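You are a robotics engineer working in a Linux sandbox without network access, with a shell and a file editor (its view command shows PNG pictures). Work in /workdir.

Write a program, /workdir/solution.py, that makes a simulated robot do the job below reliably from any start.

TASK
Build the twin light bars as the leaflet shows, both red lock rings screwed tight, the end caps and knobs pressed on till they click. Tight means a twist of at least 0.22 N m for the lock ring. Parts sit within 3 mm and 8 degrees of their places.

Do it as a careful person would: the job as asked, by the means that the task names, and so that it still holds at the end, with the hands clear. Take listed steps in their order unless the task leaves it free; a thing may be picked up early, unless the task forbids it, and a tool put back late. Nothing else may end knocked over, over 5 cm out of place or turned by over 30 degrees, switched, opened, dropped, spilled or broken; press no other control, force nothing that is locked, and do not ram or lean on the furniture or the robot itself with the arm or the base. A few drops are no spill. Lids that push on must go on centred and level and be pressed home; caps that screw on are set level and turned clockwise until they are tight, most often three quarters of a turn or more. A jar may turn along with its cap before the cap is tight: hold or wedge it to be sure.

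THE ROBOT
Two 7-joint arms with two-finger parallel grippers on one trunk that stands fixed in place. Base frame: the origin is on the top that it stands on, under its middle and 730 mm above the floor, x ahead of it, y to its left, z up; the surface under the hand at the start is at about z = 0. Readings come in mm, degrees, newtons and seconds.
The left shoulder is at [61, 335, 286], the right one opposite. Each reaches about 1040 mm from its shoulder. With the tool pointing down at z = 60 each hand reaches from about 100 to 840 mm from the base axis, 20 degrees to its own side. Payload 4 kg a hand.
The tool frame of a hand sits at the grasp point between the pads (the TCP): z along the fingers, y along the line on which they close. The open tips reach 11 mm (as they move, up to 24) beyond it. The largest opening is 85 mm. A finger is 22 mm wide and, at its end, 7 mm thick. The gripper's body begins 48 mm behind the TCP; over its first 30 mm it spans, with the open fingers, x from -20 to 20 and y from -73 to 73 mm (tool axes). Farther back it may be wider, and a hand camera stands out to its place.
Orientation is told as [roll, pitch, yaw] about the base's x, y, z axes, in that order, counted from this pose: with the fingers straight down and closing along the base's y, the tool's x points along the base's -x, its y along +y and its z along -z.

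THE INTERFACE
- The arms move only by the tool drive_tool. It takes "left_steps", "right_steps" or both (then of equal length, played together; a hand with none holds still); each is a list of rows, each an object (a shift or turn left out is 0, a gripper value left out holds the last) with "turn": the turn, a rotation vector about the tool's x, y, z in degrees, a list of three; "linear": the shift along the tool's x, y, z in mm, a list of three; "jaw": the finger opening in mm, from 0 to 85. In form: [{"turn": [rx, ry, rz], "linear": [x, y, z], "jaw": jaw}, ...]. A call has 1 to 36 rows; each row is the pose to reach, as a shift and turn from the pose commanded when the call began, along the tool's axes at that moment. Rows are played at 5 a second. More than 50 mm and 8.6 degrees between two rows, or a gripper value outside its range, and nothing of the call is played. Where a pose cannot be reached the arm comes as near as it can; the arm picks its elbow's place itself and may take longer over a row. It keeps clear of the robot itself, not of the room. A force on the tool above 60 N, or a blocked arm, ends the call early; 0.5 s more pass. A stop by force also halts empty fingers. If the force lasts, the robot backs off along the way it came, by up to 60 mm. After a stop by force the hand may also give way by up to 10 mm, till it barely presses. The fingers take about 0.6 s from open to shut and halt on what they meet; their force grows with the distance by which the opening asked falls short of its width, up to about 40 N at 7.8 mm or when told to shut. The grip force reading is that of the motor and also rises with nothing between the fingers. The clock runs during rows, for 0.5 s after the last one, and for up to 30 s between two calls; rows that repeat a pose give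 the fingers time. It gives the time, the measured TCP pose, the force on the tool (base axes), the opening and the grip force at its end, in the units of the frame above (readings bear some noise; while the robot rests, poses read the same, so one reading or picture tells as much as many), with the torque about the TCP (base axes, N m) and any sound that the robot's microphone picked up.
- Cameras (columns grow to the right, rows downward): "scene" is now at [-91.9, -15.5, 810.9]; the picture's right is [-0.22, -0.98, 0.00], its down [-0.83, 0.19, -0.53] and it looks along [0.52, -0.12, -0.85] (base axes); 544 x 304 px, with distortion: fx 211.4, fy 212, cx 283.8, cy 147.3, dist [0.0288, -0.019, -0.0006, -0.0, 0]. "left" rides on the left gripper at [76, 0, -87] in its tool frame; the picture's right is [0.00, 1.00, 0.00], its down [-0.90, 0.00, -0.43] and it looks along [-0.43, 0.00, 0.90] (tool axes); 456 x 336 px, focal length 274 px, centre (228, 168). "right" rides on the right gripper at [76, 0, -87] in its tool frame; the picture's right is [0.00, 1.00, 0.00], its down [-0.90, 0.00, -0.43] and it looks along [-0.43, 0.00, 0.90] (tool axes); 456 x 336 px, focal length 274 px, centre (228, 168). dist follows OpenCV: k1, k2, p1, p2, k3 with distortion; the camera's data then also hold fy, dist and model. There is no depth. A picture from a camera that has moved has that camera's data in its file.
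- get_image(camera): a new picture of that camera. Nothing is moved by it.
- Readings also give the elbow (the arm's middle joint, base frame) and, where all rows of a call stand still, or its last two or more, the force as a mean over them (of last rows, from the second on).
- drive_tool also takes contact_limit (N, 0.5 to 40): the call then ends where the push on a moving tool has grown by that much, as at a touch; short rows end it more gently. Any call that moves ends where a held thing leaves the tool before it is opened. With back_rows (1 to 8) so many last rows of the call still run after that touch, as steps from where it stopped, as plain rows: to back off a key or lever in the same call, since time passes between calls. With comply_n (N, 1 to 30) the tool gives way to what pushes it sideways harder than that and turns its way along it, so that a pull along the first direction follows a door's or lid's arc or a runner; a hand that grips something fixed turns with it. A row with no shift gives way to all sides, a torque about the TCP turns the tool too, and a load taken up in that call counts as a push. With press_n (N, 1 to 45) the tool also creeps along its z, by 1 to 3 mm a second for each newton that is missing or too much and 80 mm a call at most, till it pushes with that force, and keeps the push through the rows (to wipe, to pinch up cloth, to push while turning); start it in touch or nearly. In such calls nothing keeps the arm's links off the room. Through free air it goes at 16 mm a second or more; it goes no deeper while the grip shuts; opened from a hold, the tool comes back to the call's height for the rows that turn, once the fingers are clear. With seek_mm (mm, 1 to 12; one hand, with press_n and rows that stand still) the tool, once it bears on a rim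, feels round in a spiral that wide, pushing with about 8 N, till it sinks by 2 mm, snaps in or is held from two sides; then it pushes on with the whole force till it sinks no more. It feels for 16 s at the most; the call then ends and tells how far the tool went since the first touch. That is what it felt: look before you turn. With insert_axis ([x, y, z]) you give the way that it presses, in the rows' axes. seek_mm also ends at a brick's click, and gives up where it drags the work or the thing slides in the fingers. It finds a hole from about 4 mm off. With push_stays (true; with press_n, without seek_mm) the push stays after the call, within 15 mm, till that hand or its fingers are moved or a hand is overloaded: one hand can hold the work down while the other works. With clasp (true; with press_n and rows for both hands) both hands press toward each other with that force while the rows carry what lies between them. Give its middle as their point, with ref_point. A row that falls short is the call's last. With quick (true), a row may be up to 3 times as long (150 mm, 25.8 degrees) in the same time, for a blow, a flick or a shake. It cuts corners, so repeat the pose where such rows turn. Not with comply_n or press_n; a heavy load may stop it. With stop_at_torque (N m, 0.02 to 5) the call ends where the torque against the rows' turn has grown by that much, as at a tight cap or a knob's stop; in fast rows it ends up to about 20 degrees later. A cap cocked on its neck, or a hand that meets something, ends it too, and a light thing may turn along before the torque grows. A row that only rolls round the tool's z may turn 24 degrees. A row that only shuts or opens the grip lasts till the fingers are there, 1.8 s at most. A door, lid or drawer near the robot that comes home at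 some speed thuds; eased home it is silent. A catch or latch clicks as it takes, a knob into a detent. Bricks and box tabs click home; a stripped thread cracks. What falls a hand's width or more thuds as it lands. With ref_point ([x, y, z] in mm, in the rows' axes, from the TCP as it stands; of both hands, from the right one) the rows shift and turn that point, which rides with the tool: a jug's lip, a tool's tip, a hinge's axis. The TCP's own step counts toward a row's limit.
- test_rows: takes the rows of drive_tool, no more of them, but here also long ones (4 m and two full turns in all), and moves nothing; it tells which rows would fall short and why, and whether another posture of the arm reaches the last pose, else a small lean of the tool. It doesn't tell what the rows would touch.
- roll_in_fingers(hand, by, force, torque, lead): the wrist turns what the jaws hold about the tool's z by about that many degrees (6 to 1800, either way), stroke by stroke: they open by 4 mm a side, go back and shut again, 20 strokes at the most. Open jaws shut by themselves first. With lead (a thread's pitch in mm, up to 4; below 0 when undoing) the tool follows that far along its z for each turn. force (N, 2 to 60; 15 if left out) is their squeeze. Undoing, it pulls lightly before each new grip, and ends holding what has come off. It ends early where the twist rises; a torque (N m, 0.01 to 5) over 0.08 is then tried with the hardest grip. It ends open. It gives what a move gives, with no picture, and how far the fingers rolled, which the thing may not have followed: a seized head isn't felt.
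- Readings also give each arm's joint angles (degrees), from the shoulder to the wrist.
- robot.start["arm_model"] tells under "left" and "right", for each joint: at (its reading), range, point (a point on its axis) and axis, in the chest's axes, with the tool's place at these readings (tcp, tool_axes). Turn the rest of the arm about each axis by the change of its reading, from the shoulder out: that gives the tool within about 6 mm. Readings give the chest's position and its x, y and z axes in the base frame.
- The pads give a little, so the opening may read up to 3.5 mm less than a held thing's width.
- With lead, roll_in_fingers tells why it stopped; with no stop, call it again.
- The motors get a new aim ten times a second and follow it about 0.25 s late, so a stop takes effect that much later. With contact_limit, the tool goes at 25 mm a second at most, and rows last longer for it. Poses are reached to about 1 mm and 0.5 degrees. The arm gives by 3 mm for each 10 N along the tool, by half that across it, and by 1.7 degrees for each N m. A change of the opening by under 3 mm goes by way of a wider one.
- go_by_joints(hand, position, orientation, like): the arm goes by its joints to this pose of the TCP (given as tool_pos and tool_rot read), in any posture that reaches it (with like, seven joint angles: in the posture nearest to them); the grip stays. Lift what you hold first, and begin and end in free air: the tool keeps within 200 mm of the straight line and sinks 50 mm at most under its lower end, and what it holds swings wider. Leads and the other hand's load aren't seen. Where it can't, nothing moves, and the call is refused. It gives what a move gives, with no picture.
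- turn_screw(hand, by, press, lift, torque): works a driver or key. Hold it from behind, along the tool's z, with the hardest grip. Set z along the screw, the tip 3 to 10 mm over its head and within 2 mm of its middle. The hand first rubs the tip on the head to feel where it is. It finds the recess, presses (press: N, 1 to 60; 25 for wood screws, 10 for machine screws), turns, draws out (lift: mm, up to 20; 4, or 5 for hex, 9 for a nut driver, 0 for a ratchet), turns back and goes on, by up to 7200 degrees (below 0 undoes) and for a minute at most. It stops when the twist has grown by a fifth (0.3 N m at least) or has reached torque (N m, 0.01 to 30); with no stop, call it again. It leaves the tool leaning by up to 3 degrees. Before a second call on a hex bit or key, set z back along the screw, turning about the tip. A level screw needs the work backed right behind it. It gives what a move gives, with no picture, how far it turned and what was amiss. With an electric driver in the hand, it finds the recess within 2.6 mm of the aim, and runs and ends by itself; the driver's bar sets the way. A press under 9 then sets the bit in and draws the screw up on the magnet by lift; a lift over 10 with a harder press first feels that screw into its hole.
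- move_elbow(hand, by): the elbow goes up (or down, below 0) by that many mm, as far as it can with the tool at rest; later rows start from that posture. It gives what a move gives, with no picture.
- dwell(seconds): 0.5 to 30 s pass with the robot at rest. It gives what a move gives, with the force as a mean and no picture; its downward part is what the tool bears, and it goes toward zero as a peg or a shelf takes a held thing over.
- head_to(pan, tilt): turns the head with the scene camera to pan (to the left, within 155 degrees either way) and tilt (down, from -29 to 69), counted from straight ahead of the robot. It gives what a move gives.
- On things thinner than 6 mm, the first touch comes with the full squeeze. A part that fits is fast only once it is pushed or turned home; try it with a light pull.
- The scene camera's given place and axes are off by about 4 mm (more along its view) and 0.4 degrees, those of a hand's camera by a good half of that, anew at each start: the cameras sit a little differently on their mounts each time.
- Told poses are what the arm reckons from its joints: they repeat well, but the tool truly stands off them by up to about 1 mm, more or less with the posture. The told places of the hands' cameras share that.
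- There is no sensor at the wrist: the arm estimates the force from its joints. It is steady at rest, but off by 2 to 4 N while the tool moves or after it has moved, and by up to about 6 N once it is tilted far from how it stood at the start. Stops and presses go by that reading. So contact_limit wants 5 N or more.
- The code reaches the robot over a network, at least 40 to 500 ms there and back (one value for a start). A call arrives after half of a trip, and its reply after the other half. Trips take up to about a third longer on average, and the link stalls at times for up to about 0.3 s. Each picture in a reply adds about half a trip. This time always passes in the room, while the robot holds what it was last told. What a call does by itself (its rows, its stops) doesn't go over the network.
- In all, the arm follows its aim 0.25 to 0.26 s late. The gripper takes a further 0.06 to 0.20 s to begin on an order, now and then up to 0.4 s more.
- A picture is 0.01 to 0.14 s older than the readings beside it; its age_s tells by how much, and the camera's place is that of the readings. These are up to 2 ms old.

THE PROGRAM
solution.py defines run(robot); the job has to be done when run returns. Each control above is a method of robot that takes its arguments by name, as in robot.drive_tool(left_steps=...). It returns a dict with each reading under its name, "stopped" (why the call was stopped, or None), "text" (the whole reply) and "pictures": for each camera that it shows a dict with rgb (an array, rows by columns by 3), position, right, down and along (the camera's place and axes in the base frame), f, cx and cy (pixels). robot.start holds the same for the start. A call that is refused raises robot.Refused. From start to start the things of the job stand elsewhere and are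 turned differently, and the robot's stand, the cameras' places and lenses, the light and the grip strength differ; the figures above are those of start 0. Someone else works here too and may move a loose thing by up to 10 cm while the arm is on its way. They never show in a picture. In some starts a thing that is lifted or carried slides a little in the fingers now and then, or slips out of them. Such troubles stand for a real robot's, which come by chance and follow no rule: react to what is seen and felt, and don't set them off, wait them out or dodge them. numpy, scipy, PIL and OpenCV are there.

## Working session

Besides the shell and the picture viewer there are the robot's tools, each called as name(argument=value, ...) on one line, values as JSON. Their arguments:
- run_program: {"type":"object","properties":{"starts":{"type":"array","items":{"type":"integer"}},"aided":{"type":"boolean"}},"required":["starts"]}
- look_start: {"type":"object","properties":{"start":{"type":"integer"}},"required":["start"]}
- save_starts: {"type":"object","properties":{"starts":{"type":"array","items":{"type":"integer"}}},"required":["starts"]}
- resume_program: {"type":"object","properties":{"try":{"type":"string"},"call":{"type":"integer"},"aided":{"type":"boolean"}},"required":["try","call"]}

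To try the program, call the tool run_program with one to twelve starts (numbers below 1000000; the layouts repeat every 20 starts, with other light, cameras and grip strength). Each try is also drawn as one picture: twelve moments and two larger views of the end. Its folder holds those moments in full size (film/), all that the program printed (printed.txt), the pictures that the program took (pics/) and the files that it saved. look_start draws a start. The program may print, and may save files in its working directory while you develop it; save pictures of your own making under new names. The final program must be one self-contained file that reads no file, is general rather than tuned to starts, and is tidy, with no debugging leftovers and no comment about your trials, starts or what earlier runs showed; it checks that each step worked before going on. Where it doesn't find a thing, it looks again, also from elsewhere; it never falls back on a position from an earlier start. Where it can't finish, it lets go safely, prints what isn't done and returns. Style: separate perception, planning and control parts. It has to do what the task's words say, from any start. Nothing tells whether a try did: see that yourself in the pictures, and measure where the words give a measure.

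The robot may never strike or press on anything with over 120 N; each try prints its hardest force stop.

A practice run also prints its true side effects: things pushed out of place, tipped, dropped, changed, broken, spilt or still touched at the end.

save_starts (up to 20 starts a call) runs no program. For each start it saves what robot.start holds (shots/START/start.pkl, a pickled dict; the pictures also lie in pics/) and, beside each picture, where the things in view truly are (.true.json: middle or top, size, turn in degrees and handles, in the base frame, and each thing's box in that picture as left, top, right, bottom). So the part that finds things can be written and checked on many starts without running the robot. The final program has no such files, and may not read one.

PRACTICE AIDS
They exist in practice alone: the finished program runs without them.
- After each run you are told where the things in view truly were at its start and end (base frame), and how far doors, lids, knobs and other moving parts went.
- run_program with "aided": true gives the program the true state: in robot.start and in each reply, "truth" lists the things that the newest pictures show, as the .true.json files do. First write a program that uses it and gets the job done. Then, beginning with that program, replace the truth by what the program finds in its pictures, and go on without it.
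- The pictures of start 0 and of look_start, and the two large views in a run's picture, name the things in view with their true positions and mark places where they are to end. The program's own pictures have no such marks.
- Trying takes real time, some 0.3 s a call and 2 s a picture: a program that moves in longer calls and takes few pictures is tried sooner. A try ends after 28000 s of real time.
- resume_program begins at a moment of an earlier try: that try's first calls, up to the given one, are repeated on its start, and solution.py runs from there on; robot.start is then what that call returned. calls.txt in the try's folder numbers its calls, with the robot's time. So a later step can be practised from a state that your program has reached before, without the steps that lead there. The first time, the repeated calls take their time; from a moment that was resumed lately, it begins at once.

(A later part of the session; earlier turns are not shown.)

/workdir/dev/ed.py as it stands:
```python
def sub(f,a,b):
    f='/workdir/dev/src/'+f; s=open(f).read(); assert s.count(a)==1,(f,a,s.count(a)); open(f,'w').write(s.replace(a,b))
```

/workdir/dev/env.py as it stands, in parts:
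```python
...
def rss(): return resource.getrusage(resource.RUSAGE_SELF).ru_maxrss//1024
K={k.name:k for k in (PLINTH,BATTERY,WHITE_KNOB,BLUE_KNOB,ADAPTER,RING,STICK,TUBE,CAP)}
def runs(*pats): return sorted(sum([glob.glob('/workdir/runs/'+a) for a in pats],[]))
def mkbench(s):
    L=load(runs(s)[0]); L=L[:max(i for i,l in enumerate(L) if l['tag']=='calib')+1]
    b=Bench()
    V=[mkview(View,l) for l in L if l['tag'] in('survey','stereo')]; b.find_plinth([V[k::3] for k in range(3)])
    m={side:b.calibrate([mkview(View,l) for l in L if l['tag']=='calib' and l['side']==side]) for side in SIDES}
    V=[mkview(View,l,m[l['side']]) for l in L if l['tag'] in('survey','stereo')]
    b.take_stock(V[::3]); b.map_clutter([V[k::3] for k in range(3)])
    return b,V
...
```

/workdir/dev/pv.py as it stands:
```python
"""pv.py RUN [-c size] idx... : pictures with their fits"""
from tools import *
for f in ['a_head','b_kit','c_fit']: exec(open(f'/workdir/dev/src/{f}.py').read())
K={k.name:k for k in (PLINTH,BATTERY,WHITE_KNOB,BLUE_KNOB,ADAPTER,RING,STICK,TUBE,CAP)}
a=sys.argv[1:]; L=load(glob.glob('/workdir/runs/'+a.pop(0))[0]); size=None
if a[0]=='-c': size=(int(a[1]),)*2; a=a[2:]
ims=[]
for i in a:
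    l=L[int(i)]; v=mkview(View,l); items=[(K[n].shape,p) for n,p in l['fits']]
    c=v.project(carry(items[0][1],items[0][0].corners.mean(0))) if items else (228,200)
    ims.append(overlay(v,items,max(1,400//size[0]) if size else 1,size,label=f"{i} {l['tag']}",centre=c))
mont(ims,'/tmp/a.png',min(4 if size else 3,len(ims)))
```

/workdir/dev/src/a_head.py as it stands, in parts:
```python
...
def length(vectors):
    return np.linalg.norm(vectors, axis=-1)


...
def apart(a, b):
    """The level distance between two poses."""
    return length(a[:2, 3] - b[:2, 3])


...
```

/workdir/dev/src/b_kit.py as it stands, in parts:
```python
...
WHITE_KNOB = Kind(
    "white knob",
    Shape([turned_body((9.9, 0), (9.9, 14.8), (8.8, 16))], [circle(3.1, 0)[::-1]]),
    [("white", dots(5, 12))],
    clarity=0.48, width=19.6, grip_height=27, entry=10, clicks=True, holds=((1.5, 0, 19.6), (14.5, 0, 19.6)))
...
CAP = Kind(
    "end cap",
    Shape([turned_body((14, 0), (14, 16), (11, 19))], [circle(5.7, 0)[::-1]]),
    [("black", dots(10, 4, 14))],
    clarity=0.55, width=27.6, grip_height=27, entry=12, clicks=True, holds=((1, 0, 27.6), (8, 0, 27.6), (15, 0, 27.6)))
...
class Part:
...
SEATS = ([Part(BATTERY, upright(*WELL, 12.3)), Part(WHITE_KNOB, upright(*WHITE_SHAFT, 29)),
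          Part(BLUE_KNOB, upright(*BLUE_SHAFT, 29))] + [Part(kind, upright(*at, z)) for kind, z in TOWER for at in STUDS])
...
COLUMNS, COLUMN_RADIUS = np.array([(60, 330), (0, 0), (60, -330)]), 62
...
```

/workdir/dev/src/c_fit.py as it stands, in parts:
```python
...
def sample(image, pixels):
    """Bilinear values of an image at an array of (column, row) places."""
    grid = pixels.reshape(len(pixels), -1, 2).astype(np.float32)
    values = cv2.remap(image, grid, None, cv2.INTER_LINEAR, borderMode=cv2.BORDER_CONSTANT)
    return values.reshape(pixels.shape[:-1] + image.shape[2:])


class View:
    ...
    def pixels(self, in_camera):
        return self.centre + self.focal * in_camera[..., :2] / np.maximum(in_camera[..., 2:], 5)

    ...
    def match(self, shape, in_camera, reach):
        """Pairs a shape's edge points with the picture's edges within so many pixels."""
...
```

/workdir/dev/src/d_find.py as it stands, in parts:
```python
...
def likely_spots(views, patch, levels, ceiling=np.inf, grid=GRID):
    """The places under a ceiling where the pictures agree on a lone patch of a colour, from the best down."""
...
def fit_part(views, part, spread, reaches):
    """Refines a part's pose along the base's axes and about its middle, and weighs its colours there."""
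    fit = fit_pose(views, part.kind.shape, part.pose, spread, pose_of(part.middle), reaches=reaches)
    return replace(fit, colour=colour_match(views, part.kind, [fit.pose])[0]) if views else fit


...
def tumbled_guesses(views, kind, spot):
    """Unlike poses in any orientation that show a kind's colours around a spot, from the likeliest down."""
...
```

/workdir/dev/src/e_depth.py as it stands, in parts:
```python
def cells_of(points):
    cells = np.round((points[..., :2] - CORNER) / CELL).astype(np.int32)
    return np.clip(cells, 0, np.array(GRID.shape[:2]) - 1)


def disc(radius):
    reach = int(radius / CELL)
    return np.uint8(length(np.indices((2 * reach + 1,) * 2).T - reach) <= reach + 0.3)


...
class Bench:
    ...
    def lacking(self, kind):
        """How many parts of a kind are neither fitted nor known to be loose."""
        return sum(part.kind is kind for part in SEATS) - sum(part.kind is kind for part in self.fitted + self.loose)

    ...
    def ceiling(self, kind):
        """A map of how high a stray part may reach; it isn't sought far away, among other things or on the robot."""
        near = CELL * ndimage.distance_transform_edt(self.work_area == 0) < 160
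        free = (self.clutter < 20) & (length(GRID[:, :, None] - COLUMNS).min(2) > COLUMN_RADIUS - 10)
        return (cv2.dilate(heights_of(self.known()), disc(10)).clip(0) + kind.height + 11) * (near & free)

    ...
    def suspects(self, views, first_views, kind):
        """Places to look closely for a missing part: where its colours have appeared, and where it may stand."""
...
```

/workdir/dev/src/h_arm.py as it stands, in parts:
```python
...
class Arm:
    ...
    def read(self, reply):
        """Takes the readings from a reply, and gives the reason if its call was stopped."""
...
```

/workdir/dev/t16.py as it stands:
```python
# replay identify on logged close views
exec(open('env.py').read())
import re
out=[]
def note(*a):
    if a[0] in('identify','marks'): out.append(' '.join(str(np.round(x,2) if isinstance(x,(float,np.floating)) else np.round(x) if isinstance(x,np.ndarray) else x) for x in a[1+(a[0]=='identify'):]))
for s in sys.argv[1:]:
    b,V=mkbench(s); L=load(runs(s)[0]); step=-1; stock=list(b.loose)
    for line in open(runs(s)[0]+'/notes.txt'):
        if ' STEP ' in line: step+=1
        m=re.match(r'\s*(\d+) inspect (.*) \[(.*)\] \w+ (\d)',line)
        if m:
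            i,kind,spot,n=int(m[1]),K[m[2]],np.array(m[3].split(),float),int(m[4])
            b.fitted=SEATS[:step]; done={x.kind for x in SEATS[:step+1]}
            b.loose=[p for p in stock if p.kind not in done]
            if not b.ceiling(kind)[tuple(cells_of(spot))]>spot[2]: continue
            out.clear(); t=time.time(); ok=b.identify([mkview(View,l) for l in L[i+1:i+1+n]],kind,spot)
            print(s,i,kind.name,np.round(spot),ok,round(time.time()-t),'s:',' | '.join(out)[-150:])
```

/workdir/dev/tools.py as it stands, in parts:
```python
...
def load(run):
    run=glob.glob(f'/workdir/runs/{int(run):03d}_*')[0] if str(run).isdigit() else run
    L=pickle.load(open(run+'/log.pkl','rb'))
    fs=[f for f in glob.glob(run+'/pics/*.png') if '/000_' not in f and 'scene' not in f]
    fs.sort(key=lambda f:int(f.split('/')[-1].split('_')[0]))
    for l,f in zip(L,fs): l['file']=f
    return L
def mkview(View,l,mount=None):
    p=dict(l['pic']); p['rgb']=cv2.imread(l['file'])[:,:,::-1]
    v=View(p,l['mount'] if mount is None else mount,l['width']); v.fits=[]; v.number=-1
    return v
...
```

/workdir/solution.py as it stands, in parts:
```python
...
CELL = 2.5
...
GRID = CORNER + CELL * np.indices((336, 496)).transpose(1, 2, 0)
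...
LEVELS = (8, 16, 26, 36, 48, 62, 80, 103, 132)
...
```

```bash
cd /workdir/dev; python3 - <<'E'
from ed import sub
sub('c_fit.py','''    grid = pixels.reshape(len(pixels), -1, 2).astype(np.float32)
    values = cv2.remap(image, grid, None, cv2.INTER_LINEAR, borderMode=cv2.BORDER_CONSTANT)
    return values.reshape(pixels.shape[:-1] + image.shape[2:])''','''    shape = pixels.shape[:-1] + image.shape[2:]
    if pixels.size == 0:
        return np.zeros(shape)
    grid = pixels.reshape(len(pixels), -1, 2).astype(np.float32)
    return cv2.remap(image, grid, None, cv2.INTER_LINEAR, borderMode=cv2.BORDER_CONSTANT).reshape(shape)''')
E
python3 t16.py 021_start0 021_start4 021_start2 > /tmp/o1 & python3 t16.py 021_start17 021_start6 021_start7 > /tmp/o2; wait; cat /tmp/o1 /tmp/o2 | cut -c5-
```

```text
start0 59 battery pack [ 192. -122.   16.] True 1 s: 85.1 -0.0 | [ 195. -122.   15.] lean 0 0.85 0.98 overlap 0.0 0.84
start0 84 white knob [235. -78.  16.] True 1 s: 26.9 -0.0 | [237. -77.   8.] lean 179 0.67 0.58 overlap 0.0 0.52
start0 102 white knob [235. -78.  16.] True 1 s: -0.0 -0.0 | [293. -77.  28.] lean 90 0.0 0.02 overlap 0.58 0.0 | 27.1 -0.0 | [237. -77.   8.] lean 180 0.68 0.56 overlap 0.0 0.51
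start0 119 white knob [235. -78.  16.] True 1 s: 27.1 -0.0 | [237. -77.   8.] lean 180 0.69 0.56 overlap 0.0 0.52
start0 137 white knob [235. -78.  16.] True 1 s: 26.2 -0.0 | [237. -77.   8.] lean 180 0.68 0.57 overlap 0.0 0.51
start0 144 white knob [ 395. -322.   10.] True 1 s: 6.1 -4.0 | [ 397. -324.   10.] lean 87 0.52 0.76 overlap 0.0 0.46
start0 151 white knob [192. -90.  11.] True 1 s: -16.8 -0.0 | [190. -88.   8.] lean 1 0.56 0.99 overlap 0.0 0.55
start0 167 white knob [190. -88.  16.] False 4 s: overlap 0.0 0.12 | -0.0 -12.6 | [ 224. -142.   32.] lean 40 0.09 0.43 overlap 0.0 0.06 | -0.0 -16.8 | [227. -51.   8.] lean 0 0.0 0.49 overlap 0.0 0.0
start0 189 white knob [132. -78.  16.] True 1 s: -16.8 -0.0 | [134. -79.   8.] lean 1 0.6 0.99 overlap 0.0 0.59
start0 196 white knob [ 395. -322.   10.] True 1 s: 6.4 -4.1 | [ 393. -322.   10.] lean 88 0.51 0.74 overlap 0.0 0.44
start0 213 white knob [ 395. -325.   16.] True 1 s: 3.8 -6.9 | [ 393. -322.   10.] lean 88 0.57 0.81 overlap 0.0 0.51
start0 220 white knob [198. 120.  11.] True 1 s: -16.8 -0.0 | [199. 121.   8.] lean 1 0.5 0.99 overlap 0.0 0.5
start0 236 white knob [200. 122.  16.] True 1 s: -0.0 -16.7 | [199. 121.   7.] lean 4 0.47 0.99 overlap 0.0 0.47
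start0 274 lock ring [ 72. 112.   8.] True 2 s: 52.9 -48.8 | [ 74. 111.   7.] lean 1 0.66 0.96 overlap 0.0 0.65
start0 292 lock ring [158.  88.   8.] True 1 s: 44.7 -49.7 | [157.  86.   7.] lean 2 0.67 0.97 overlap 0.0 0.66
start0 361 diffuser tube [ 242. -238.   16.] True 1 s: 42.5 44.9 | [ 229. -226.   14.] lean 90 0.65 0.99 overlap 0.0 0.65
start4 64 white knob [282. -75.  16.] True 1 s: 25.2 -0.0 | [280. -76.   8.] lean 180 0.74 0.44 overlap 0.0 0.49
start4 71 white knob [200. -20.  10.] True 1 s: 3.6 -8.1 | [201. -22.  10.] lean 88 0.46 0.69 overlap 0.0 0.38
start4 87 white knob [195. -22.   8.] True 1 s: 6.7 3.5 | [201. -22.  10.] lean 89 0.49 0.73 overlap 0.0 0.41
start4 104 white knob [195. -22.   8.] True 1 s: 6.2 2.9 | [201. -22.  10.] lean 88 0.48 0.74 overlap 0.0 0.41
start4 116 white knob [414. -40.  48.] False 2 s: verlap 0.58 0.0 | 7.8 -9.1 | [ 469. -108.   26.] lean 50 0.29 0.62 overlap 0.0 0.23 | -16.7 -0.0 | [447.  25.  35.] lean 15 0.14 0.18 overlap 0.0 0.06
start4 132 white knob [195. -22.   8.] False 4 s: .0 overlap 0.0 0.01 | -0.0 -16.8 | [234. -27.  10.] lean 1 0.02 0.24 overlap 0.0 0.01 | -4.1 -12.6 | [156. -43.  11.] lean 89 0.0 0.19 overlap 0.0 0.0
start4 142 white knob [414. -40.  48.] False 2 s: .63 overlap 0.0 0.23 | -0.0 -0.0 | [389. -78.  27.] lean 90 0.0 0.02 overlap 0.58 0.0 | 3.5 -4.2 | [446.  25.  49.] lean 104 0.17 0.2 overlap 0.0 0.07
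start4 158 white knob [195. -22.   8.] False 3 s:  overlap 0.0 0.23 | -0.0 -16.5 | [233. -23.   7.] lean 2 0.03 0.25 overlap 0.0 0.02 | -0.0 -11.1 | [235. -76.  10.] lean 47 0.08 0.28 overlap 0.0 0.04
start4 162 white knob [560. 352.  16.] True 2 s: -0.0 -7.0 | [566. 410.   9.] lean 91 0.28 0.85 overlap 0.0 0.26 | 7.8 -1.2 | [525. 428.   9.] lean 83 0.45 0.88 overlap 0.0 0.42
start4 178 white knob [195. -22.   8.] True 1 s: 10.3 -7.6 | [201. -22.  10.] lean 89 0.51 0.72 overlap 0.0 0.43
start4 195 white knob [195. -22.   8.] True 1 s: 6.1 -7.7 | [200. -22.  10.] lean 89 0.48 0.75 overlap 0.0 0.42
start4 220 white knob [195. -22.   8.] True 1 s: -8.2 6.9 | [200. -22.  10.] lean 89 0.45 0.74 overlap 0.0 0.39
start4 236 white knob [414. -40.  48.] False 2 s:  overlap 0.0 0.15 | -0.0 -0.0 | [390. -79.  26.] lean 90 0.0 0.02 overlap 0.58 0.0 | -4.2 -12.6 | [448.  21.  31.] lean 91 0.15 0.06 overlap 0.33 0.04
start4 252 white knob [195. -22.   8.] True 1 s: 5.6 -4.0 | [201. -22.  10.] lean 89 0.47 0.71 overlap 0.0 0.4
start4 277 white knob [195. -22.   8.] True 1 s: 5.9 -6.7 | [201. -22.  10.] lean 88 0.53 0.69 overlap 0.0 0.44
start4 284 white knob [290.  -0.   8.] True 1 s: -0.0 -16.2 | [291.   1.   8.] lean 3 0.52 0.99 overlap 0.0 0.51
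start4 307 blue knob [320. 280.   8.] True 1 s: -0.0 -16.6 | [321. 279.   8.] lean 1 0.77 0.98 overlap 0.0 0.76
start4 340 lock ring [365. 122.   8.] True 1 s: 64.1 -48.5 | [365. 121.   7.] lean 1 0.76 0.86 overlap 0.0 0.7
start4 413 diffuser tube [230. -88.   8.] True 1 s: 50.9 50.5 | [247. -76.  14.] lean 90 0.7 0.98 overlap 0.0 0.69
start4 420 diffuser tube [290.   0.  39.] True 1 s: 42.5 42.5 | [291.   0.  39.] lean 0 0.68 0.94 overlap 0.0 0.66
start2 64 white knob [298. -30.  36.] True 1 s: -0.0 -16.2 | [298. -29.  36.] lean 2 0.77 0.98 overlap 0.0 0.76
start2 71 white knob [288. 180.   8.] True 1 s: -0.0 -15.5 | [288. 179.   8.] lean 2 0.56 0.96 overlap 0.0 0.55
start2 99 foot adapter [208. -12.   8.] True 1 s: [206. -21.   9.] lean 116 0.57 0.69 overlap 0.0 0.48
start2 116 foot adapter [208. -12.   8.] True 1 s: [206. -21.   9.] lean 116 0.55 0.7 overlap 0.0 0.46
start2 123 foot adapter [200. 148.  13.] True 1 s: [206. 147.   9.] lean 120 0.61 0.6 overlap 0.0 0.47
start2 130 foot adapter [ 172. -195.   22.] True 1 s: [ 181. -195.   13.] lean 0 0.75 0.81 overlap 0.0 0.67
start2 215 end cap [278. 132.   8.] True 1 s: -0.0 -16.6 | [278. 133.  10.] lean 1 0.91 0.99 overlap 0.0 0.9
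start17 73 white knob [378. 343.   8.] True 1 s: -0.0 -16.7 | [378. 344.   8.] lean 4 0.6 0.99 overlap 0.0 0.6
start17 91 white knob [512. 158.  16.] True 1 s: -16.5 -0.0 | [513. 158.   8.] lean 2 0.58 0.99 overlap 0.0 0.58
start17 108 white knob [512. 158.  16.] True 1 s: -16.7 -0.0 | [513. 158.   8.] lean 1 0.65 0.99 overlap 0.0 0.64
start17 133 blue knob [ 395. -218.   12.] True 1 s: -16.8 -0.0 | [ 389. -217.    8.] lean 1 0.82 0.99 overlap 0.0 0.82
start17 149 blue knob [ 388. -218.    8.] True 1 s: -0.0 -16.8 | [ 389. -217.    8.] lean 1 0.91 0.99 overlap 0.0 0.9
start17 185 foot adapter [319. -58.  20.] False 3 s: [ 391. -125.  101.] lean 62 0.34 0.05 overlap 0.08 0.07
start17 189 foot adapter [333.  58.  48.] False 4 s: 0.  58.] lean 91 0.17 0.17 overlap 0.0 0.07 | [305.  55.  62.] lean 13 0.21 0.32 overlap 0.0 0.12 | [294.  54.  16.] lean 96 0.0 0.02 overlap 0.78 0.0
start17 226 foot adapter [335. 362.  20.] False 0 s: 
start17 230 foot adapter [333.  58.  48.] False 4 s: .  56.] lean 151 0.17 0.41 overlap 0.0 0.11 | [304.  53.  63.] lean 76 0.18 0.19 overlap 0.0 0.08 | [296.  52.  16.] lean 15 0.0 0.02 overlap 0.92 0.0
start17 246 foot adapter [195. -32.   8.] True 1 s: [198. -40.   9.] lean 116 0.61 0.74 overlap 0.0 0.53
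start17 254 foot adapter [335. 362.  20.] False 0 s: 
start17 258 foot adapter [333.  58.  48.] False 5 s: 85.  59.] lean 35 0.12 0.08 overlap 0.0 0.03 | [307.  54.  67.] lean 6 0.21 0.25 overlap 0.0 0.11 | [300.  57.  13.] lean 174 0.0 0.02 overlap 1.0 0.0
start17 286 foot adapter [335. 362.  20.] False 0 s: 
start17 290 foot adapter [333.  58.  48.] False 4 s:  83.  57.] lean 150 0.16 0.4 overlap 0.0 0.1 | [303.  50.  56.] lean 87 0.19 0.28 overlap 0.0 0.1 | [292.  51.  11.] lean 95 0.0 0.12 overlap 0.61 0.0
start17 318 foot adapter [335. 362.  20.] False 0 s: 
start17 322 foot adapter [333.  58.  48.] False 5 s:  59.] lean 151 0.18 0.42 overlap 0.0 0.12 | [306.  53.  64.] lean 169 0.11 0.47 overlap 0.0 0.08 | [303.  51.  30.] lean 88 0.51 0.0 overlap 0.44 0.03
start17 338 foot adapter [195. -32.   8.] True 2 s: [198. -40.   9.] lean 116 0.62 0.74 overlap 0.0 0.53
start17 345 foot adapter [208.  -5.  21.] True 2 s: [206.  -4.  13.] lean 0 0.75 0.82 overlap 0.0 0.68
start17 415 diffuser tube [232. 135.   8.] True 1 s: 37.7 37.6 | [240. 149.  14.] lean 90 0.68 0.99 overlap 0.0 0.68
start17 422 diffuser tube [ 330. -152.   39.] True 1 s: 67.6 68.1 | [ 331. -152.   39.] lean 0 0.75 0.95 overlap 0.0 0.73
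start6 59 battery pack [178. -58.   8.] True 1 s: 84.9 -0.0 | [187. -54.  15.] lean 1 0.8 0.95 overlap 0.0 0.78
start6 111 lock ring [220.  35.   8.] True 1 s: 60.8 -33.2 | [231.  33.  46.] lean 43 0.67 0.72 overlap 0.0 0.57
start6 118 lock ring [398. -58.   8.] True 1 s: 77.1 -49.8 | [398. -57.   7.] lean 1 0.78 0.87 overlap 0.0 0.72
start6 183 diffuser tube [ 228. -305.    8.] True 1 s: 30.6 30.7 | [ 216. -309.   14.] lean 90 0.78 0.99 overlap 0.0 0.78
start6 190 diffuser tube [378.  35.  39.] True 1 s: 59.2 59.2 | [378.  34.  39.] lean 0 0.74 0.95 overlap 0.0 0.72
start7 64 white knob [230.  65.   8.] True 1 s: -0.0 -16.8 | [234.  64.   8.] lean 2 0.54 0.99 overlap 0.0 0.54
start7 107 lock ring [ 128. -162.    8.] True 1 s: 65.6 -50.3 | [ 127. -163.    8.] lean 1 0.79 0.97 overlap 0.0 0.78
start7 125 lock ring [  95. -130.    8.] True 1 s: 73.6 -35.2 | [  95. -131.    8.] lean 179 0.82 0.83 overlap 0.0 0.74
start7 132 lock ring [235. 175.  19.] True 1 s: 17.8 -19.2 | [236. 168.  19.] lean 90 0.81 0.78 overlap 0.0 0.72
start7 139 lock ring [222.   0.   8.] True 1 s: 67.6 -49.9 | [223.   0.   8.] lean 1 0.77 0.99 overlap 0.0 0.76
start7 203 end cap [ 388. -225.    8.] True 1 s: -0.0 -16.8 | [ 388. -224.   10.] lean 1 0.88 0.99 overlap 0.0 0.88
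```

```bash
cd /workdir/dev; python3 - <<'E'
from ed import sub
f='e_depth.py'
sub(f,'''        free = (self.clutter < 20) & (length(GRID[:, :, None] - COLUMNS).min(2) > COLUMN_RADIUS - 10)
''','''        heaps, _ = ndimage.label(cv2.morphologyEx(np.uint8(self.clutter > 0), cv2.MORPH_CLOSE, disc(40)))
        foreign = (heaps > 0) & (np.bincount(heaps.ravel())[heaps] > (80 / CELL) ** 2)
        free = ~foreign & (length(GRID[:, :, None] - COLUMNS).min(2) > COLUMN_RADIUS - 10)
''')
E
cat > t17.py <<'E'
# replay suspects on logged re-surveys
exec(open('env.py').read())
import re
for s in sys.argv[1:]:
    b,V=mkbench(s); L=load(runs(s)[0]); step=-1; stock=list(b.loose); n=len(V)//3; seen=set()
    for line in open(runs(s)[0]+'/notes.txt'):
        if ' STEP ' in line: step+=1
        m=re.match(r'\s*(\d+) suspects ([a-z ]*) \[',line)
        if m:
            i,kind=int(m[1]),K[m[2]]
            views=[mkview(View,l) for l in L[i+1-n:i+1]]
            first=min((V[k::3] for k in range(3)),key=lambda f:apart(f[0].tool,views[0].tool))
            T=[t for l in L[i+1-n:i+1] for t in l['truth']]
            b.fitted=SEATS[:step]
            b.loose=[p for p in stock if any(t['name']==p.kind.name and length(np.array(t['centre'])-p.middle)<6 for t in T) or p.kind is CAP and kind is not CAP]
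            t=time.time(); sp=b.suspects(views,first,kind)
            print(s[4:],i,kind.name,b.lacking(kind),np.round(sp).astype(int).tolist(),round(time.time()-t),rss())
            for v in first: v.cache.clear()
E
python3 t17.py 021_start17 021_start2 > /tmp/o1 & python3 t17.py 021_start6 021_start7 021_start5 > /tmp/o2; wait; cat /tmp/o1 /tmp/o2
cat > t18.py <<'E'
exec(open('env.py').read())
L=load(runs('021_start4')[0]); kind=WHITE_KNOB
for i in (132,158):
    views=[mkview(View,l) for l in L[i+1:i+5]]
    w=tuple(slice(c-24,c+24) for c in cells_of(np.array([195,-22.])))
    sp=likely_spots(views,kind.patches[0],LEVELS,27,GRID[w]); print(sp[:3])
    P=tumbled_guesses(views,kind,sp[0]); print(len(P))
    for p in P[:12]:
        f=fit_part(views,Part(kind,p),(4,4,4,10,10,10),(6,4,3,2,2,1.5)); print(Part(kind,p).middle,p[:3,2],'->',Part(kind,f.pose).middle,f.pose[:3,2],round(f.support,2))
E
python3 t18.py; python3 pv.py 021_start4 -c 100 133 134 135 136
```

```text
start17 63 white knob 1 [[338, 462, 8], [275, 480, 8], [378, 343, 8], [334, 58, 20]] 1 435
start17 91 white knob 1 [[512, 158, 16], [348, 82, 36], [208, 358, 8], [334, 58, 20]] 1 435
start17 108 white knob 1 [[512, 158, 16], [185, 340, 36], [-10, 348, 26], [334, 58, 20]] 1 435
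start17 149 blue knob 1 [[388, -218, 8], [392, -138, 132], [350, 28, 16], [334, 58, 20]] 1 435
start17 173 foot adapter 1 [[195, -32, 8], [378, 338, 16], [338, 68, 36], [152, 75, 8], [305, 30, 48], [230, -55, 16]] 2 435
start17 210 foot adapter 1 [[195, -32, 8], [380, 342, 8], [315, 30, 48], [335, 358, 16], [482, 412, 36], [152, 75, 8], [334, 58, 20]] 2 435
start17 246 foot adapter 1 [[195, -32, 8], [380, 342, 8], [335, 358, 16], [338, 48, 26], [162, 70, 26]] 2 435
start17 274 foot adapter 1 [[195, -32, 8], [152, 75, 8], [308, 30, 48], [380, 342, 8], [338, 38, 36], [230, -55, 16]] 2 435
start17 306 foot adapter 1 [[198, -32, 16], [380, 342, 8], [270, 518, 36], [335, 358, 16], [328, 28, 36], [152, 75, 8], [334, 58, 20]] 2 435
start17 338 foot adapter 1 [[195, -32, 8], [380, 342, 8], [335, 358, 16], [272, 512, 16], [162, 70, 26], [334, 58, 20]] 2 435
start17 415 diffuser tube 1 [[232, 135, 8], [358, 30, 16], [334, 58, 20]] 1 435
start2 64 white knob 1 [[298, -30, 36], [318, -505, 16], [635, 292, 16], [328, -28, 20]] 1 513
start2 99 foot adapter 1 [[208, -12, 8], [335, 172, 8], [325, -25, 48], [232, -210, 8], [188, -58, 16]] 2 513
start2 116 foot adapter 1 [[208, -12, 8], [335, 172, 8], [318, -8, 36], [232, -212, 8], [295, 70, 16], [200, -48, 36]] 2 513
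start2 215 end cap 1 [[278, 132, 8], [358, -150, 8], [372, -48, 16], [328, -28, 20]] 1 513
start6 59 battery pack 1 [[178, -58, 8], [263, -36, 20]] 1 337
start6 111 lock ring 1 [[220, 35, 8], [263, -36, 20]] 1 337
start6 183 diffuser tube 1 [[228, -305, 8], [232, -18, 8], [263, -36, 20]] 1 337
start7 64 white knob 1 [[230, 65, 8], [-12, 110, 26], [88, 12, 26], [316, -67, 8], [346, -35, 20]] 1 549
start7 107 lock ring 1 [[128, -162, 8], [190, -138, 103], [346, -35, 20]] 1 549
start7 125 lock ring 1 [[95, -130, 8], [190, -145, 103], [346, -35, 20]] 1 549
start7 203 end cap 1 [[388, -225, 8], [390, -2, 8], [355, 88, 8], [346, -35, 20]] 1 549
start5 63 white knob 1 [[-32, 115, 8], [168, 82, 8], [309, -44, 8], [337, -11, 20]] 1 550
[array([200. , -22.5,  16. ]), array([237.5, -27.5,   8. ]), array([152.5, -40. ,   8. ])]
40
[204.07 -24.47  18.09] [-0.87  0.5   0.  ] -> [204.05 -22.6   17.18] [-0.77  0.62  0.11] 0.15
[197.14 -20.47  18.09] [ 0.87 -0.5   0.  ] -> [198.18 -21.67  13.66] [ 0.93 -0.38  0.05] 0.18
[199.42 -26.55  17.72] [0.26 0.97 0.  ] -> [198.   -27.34  16.34] [ 0.27  0.95 -0.17] 0.18
[201.49 -18.82  17.72] [-0.26 -0.97  0.  ] -> [202.   -18.62  17.04] [-0.49 -0.87 -0.  ] 0.17
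[202.14 -25.24  18.81] [-0.5   0.87  0.  ] -> [202.25 -23.95  17.09] [-0.31  0.95  0.11] 0.19
[198.14 -18.31  18.81] [ 0.5  -0.87  0.  ] -> [196.71 -20.4   17.05] [ 0.45 -0.88  0.17] 0.2
[204.95 -22.95  17.07] [-0.99  0.13  0.  ] -> [204.84 -23.19  14.16] [-0.96  0.04 -0.28] 0.16
[197.02 -21.9   17.07] [ 0.99 -0.13  0.  ] -> [198.04 -21.73  12.68] [ 0.99 -0.02 -0.12] 0.23
[200.85 -26.39  18.19] [-0.13  0.99  0.  ] -> [200.55 -23.51  12.39] [-0.27  0.94  0.2 ] 0.26
[199.81 -18.45  18.19] [ 0.13 -0.99  0.  ] -> [200.36 -17.46  17.26] [-0.02 -1.    0.03] 0.14
[203.04 -19.23  15.9 ] [-0.61 -0.79  0.  ] -> [203.73 -19.01  14.06] [-0.69 -0.72 -0.12] 0.17
[198.17 -25.58  15.9 ] [0.61 0.79 0.  ] -> [198.5  -26.38  14.09] [ 0.6   0.74 -0.29] 0.21
[array([200. , -22.5,  16. ]), array([237.5, -25. ,   8. ]), array([235. , -72.5,   8. ])]
40
[202.69 -25.3   18.75] [-0.61  0.79  0.  ] -> [201.8  -27.39  19.93] [-0.51  0.82  0.24] 0.19
[197.82 -18.95  18.75] [ 0.61 -0.79  0.  ] -> [196.39 -20.56  15.79] [ 0.5  -0.82  0.27] 0.2
[204.08 -24.18  18.33] [-0.87  0.5   0.  ] -> [204.14 -23.29  16.36] [-0.75  0.64  0.17] 0.17
[197.16 -20.18  18.33] [ 0.87 -0.5   0.  ] -> [196.65 -22.64  16.38] [ 0.79 -0.6   0.12] 0.17
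[200.01 -26.41  18.03] [0.13 0.99 0.  ] -> [199.59 -25.67  14.46] [ 0.16  0.98 -0.14] 0.17
[201.05 -18.48  18.03] [-0.13 -0.99  0.  ] -> [201.57 -17.75  17.11] [-0.17 -0.99  0.01] 0.17
[204.77 -23.01  17.69] [-0.99  0.13  0.  ] -> [204.51 -22.11  14.16] [-0.98 -0.02 -0.19] 0.15
[196.84 -21.97  17.69] [ 0.99 -0.13  0.  ] -> [197.63 -21.6   13.25] [ 0.99  0.01 -0.13] 0.2
[201.26 -26.12  18.63] [-0.26  0.97  0.  ] -> [198.92 -25.62  16.03] [-0.34  0.93  0.15] 0.21
[199.19 -18.39  18.63] [ 0.26 -0.97  0.  ] -> [199.83 -18.05  16.22] [ 0.37 -0.88  0.3 ] 0.17
[198.46 -25.86  16.68] [0.5  0.87 0.  ] -> [197.8  -25.86  16.19] [ 0.55  0.82 -0.16] 0.19
[202.46 -18.93  16.68] [-0.5  -0.87  0.  ] -> [202.07 -19.36  15.47] [-0.49 -0.85 -0.19] 0.18
```

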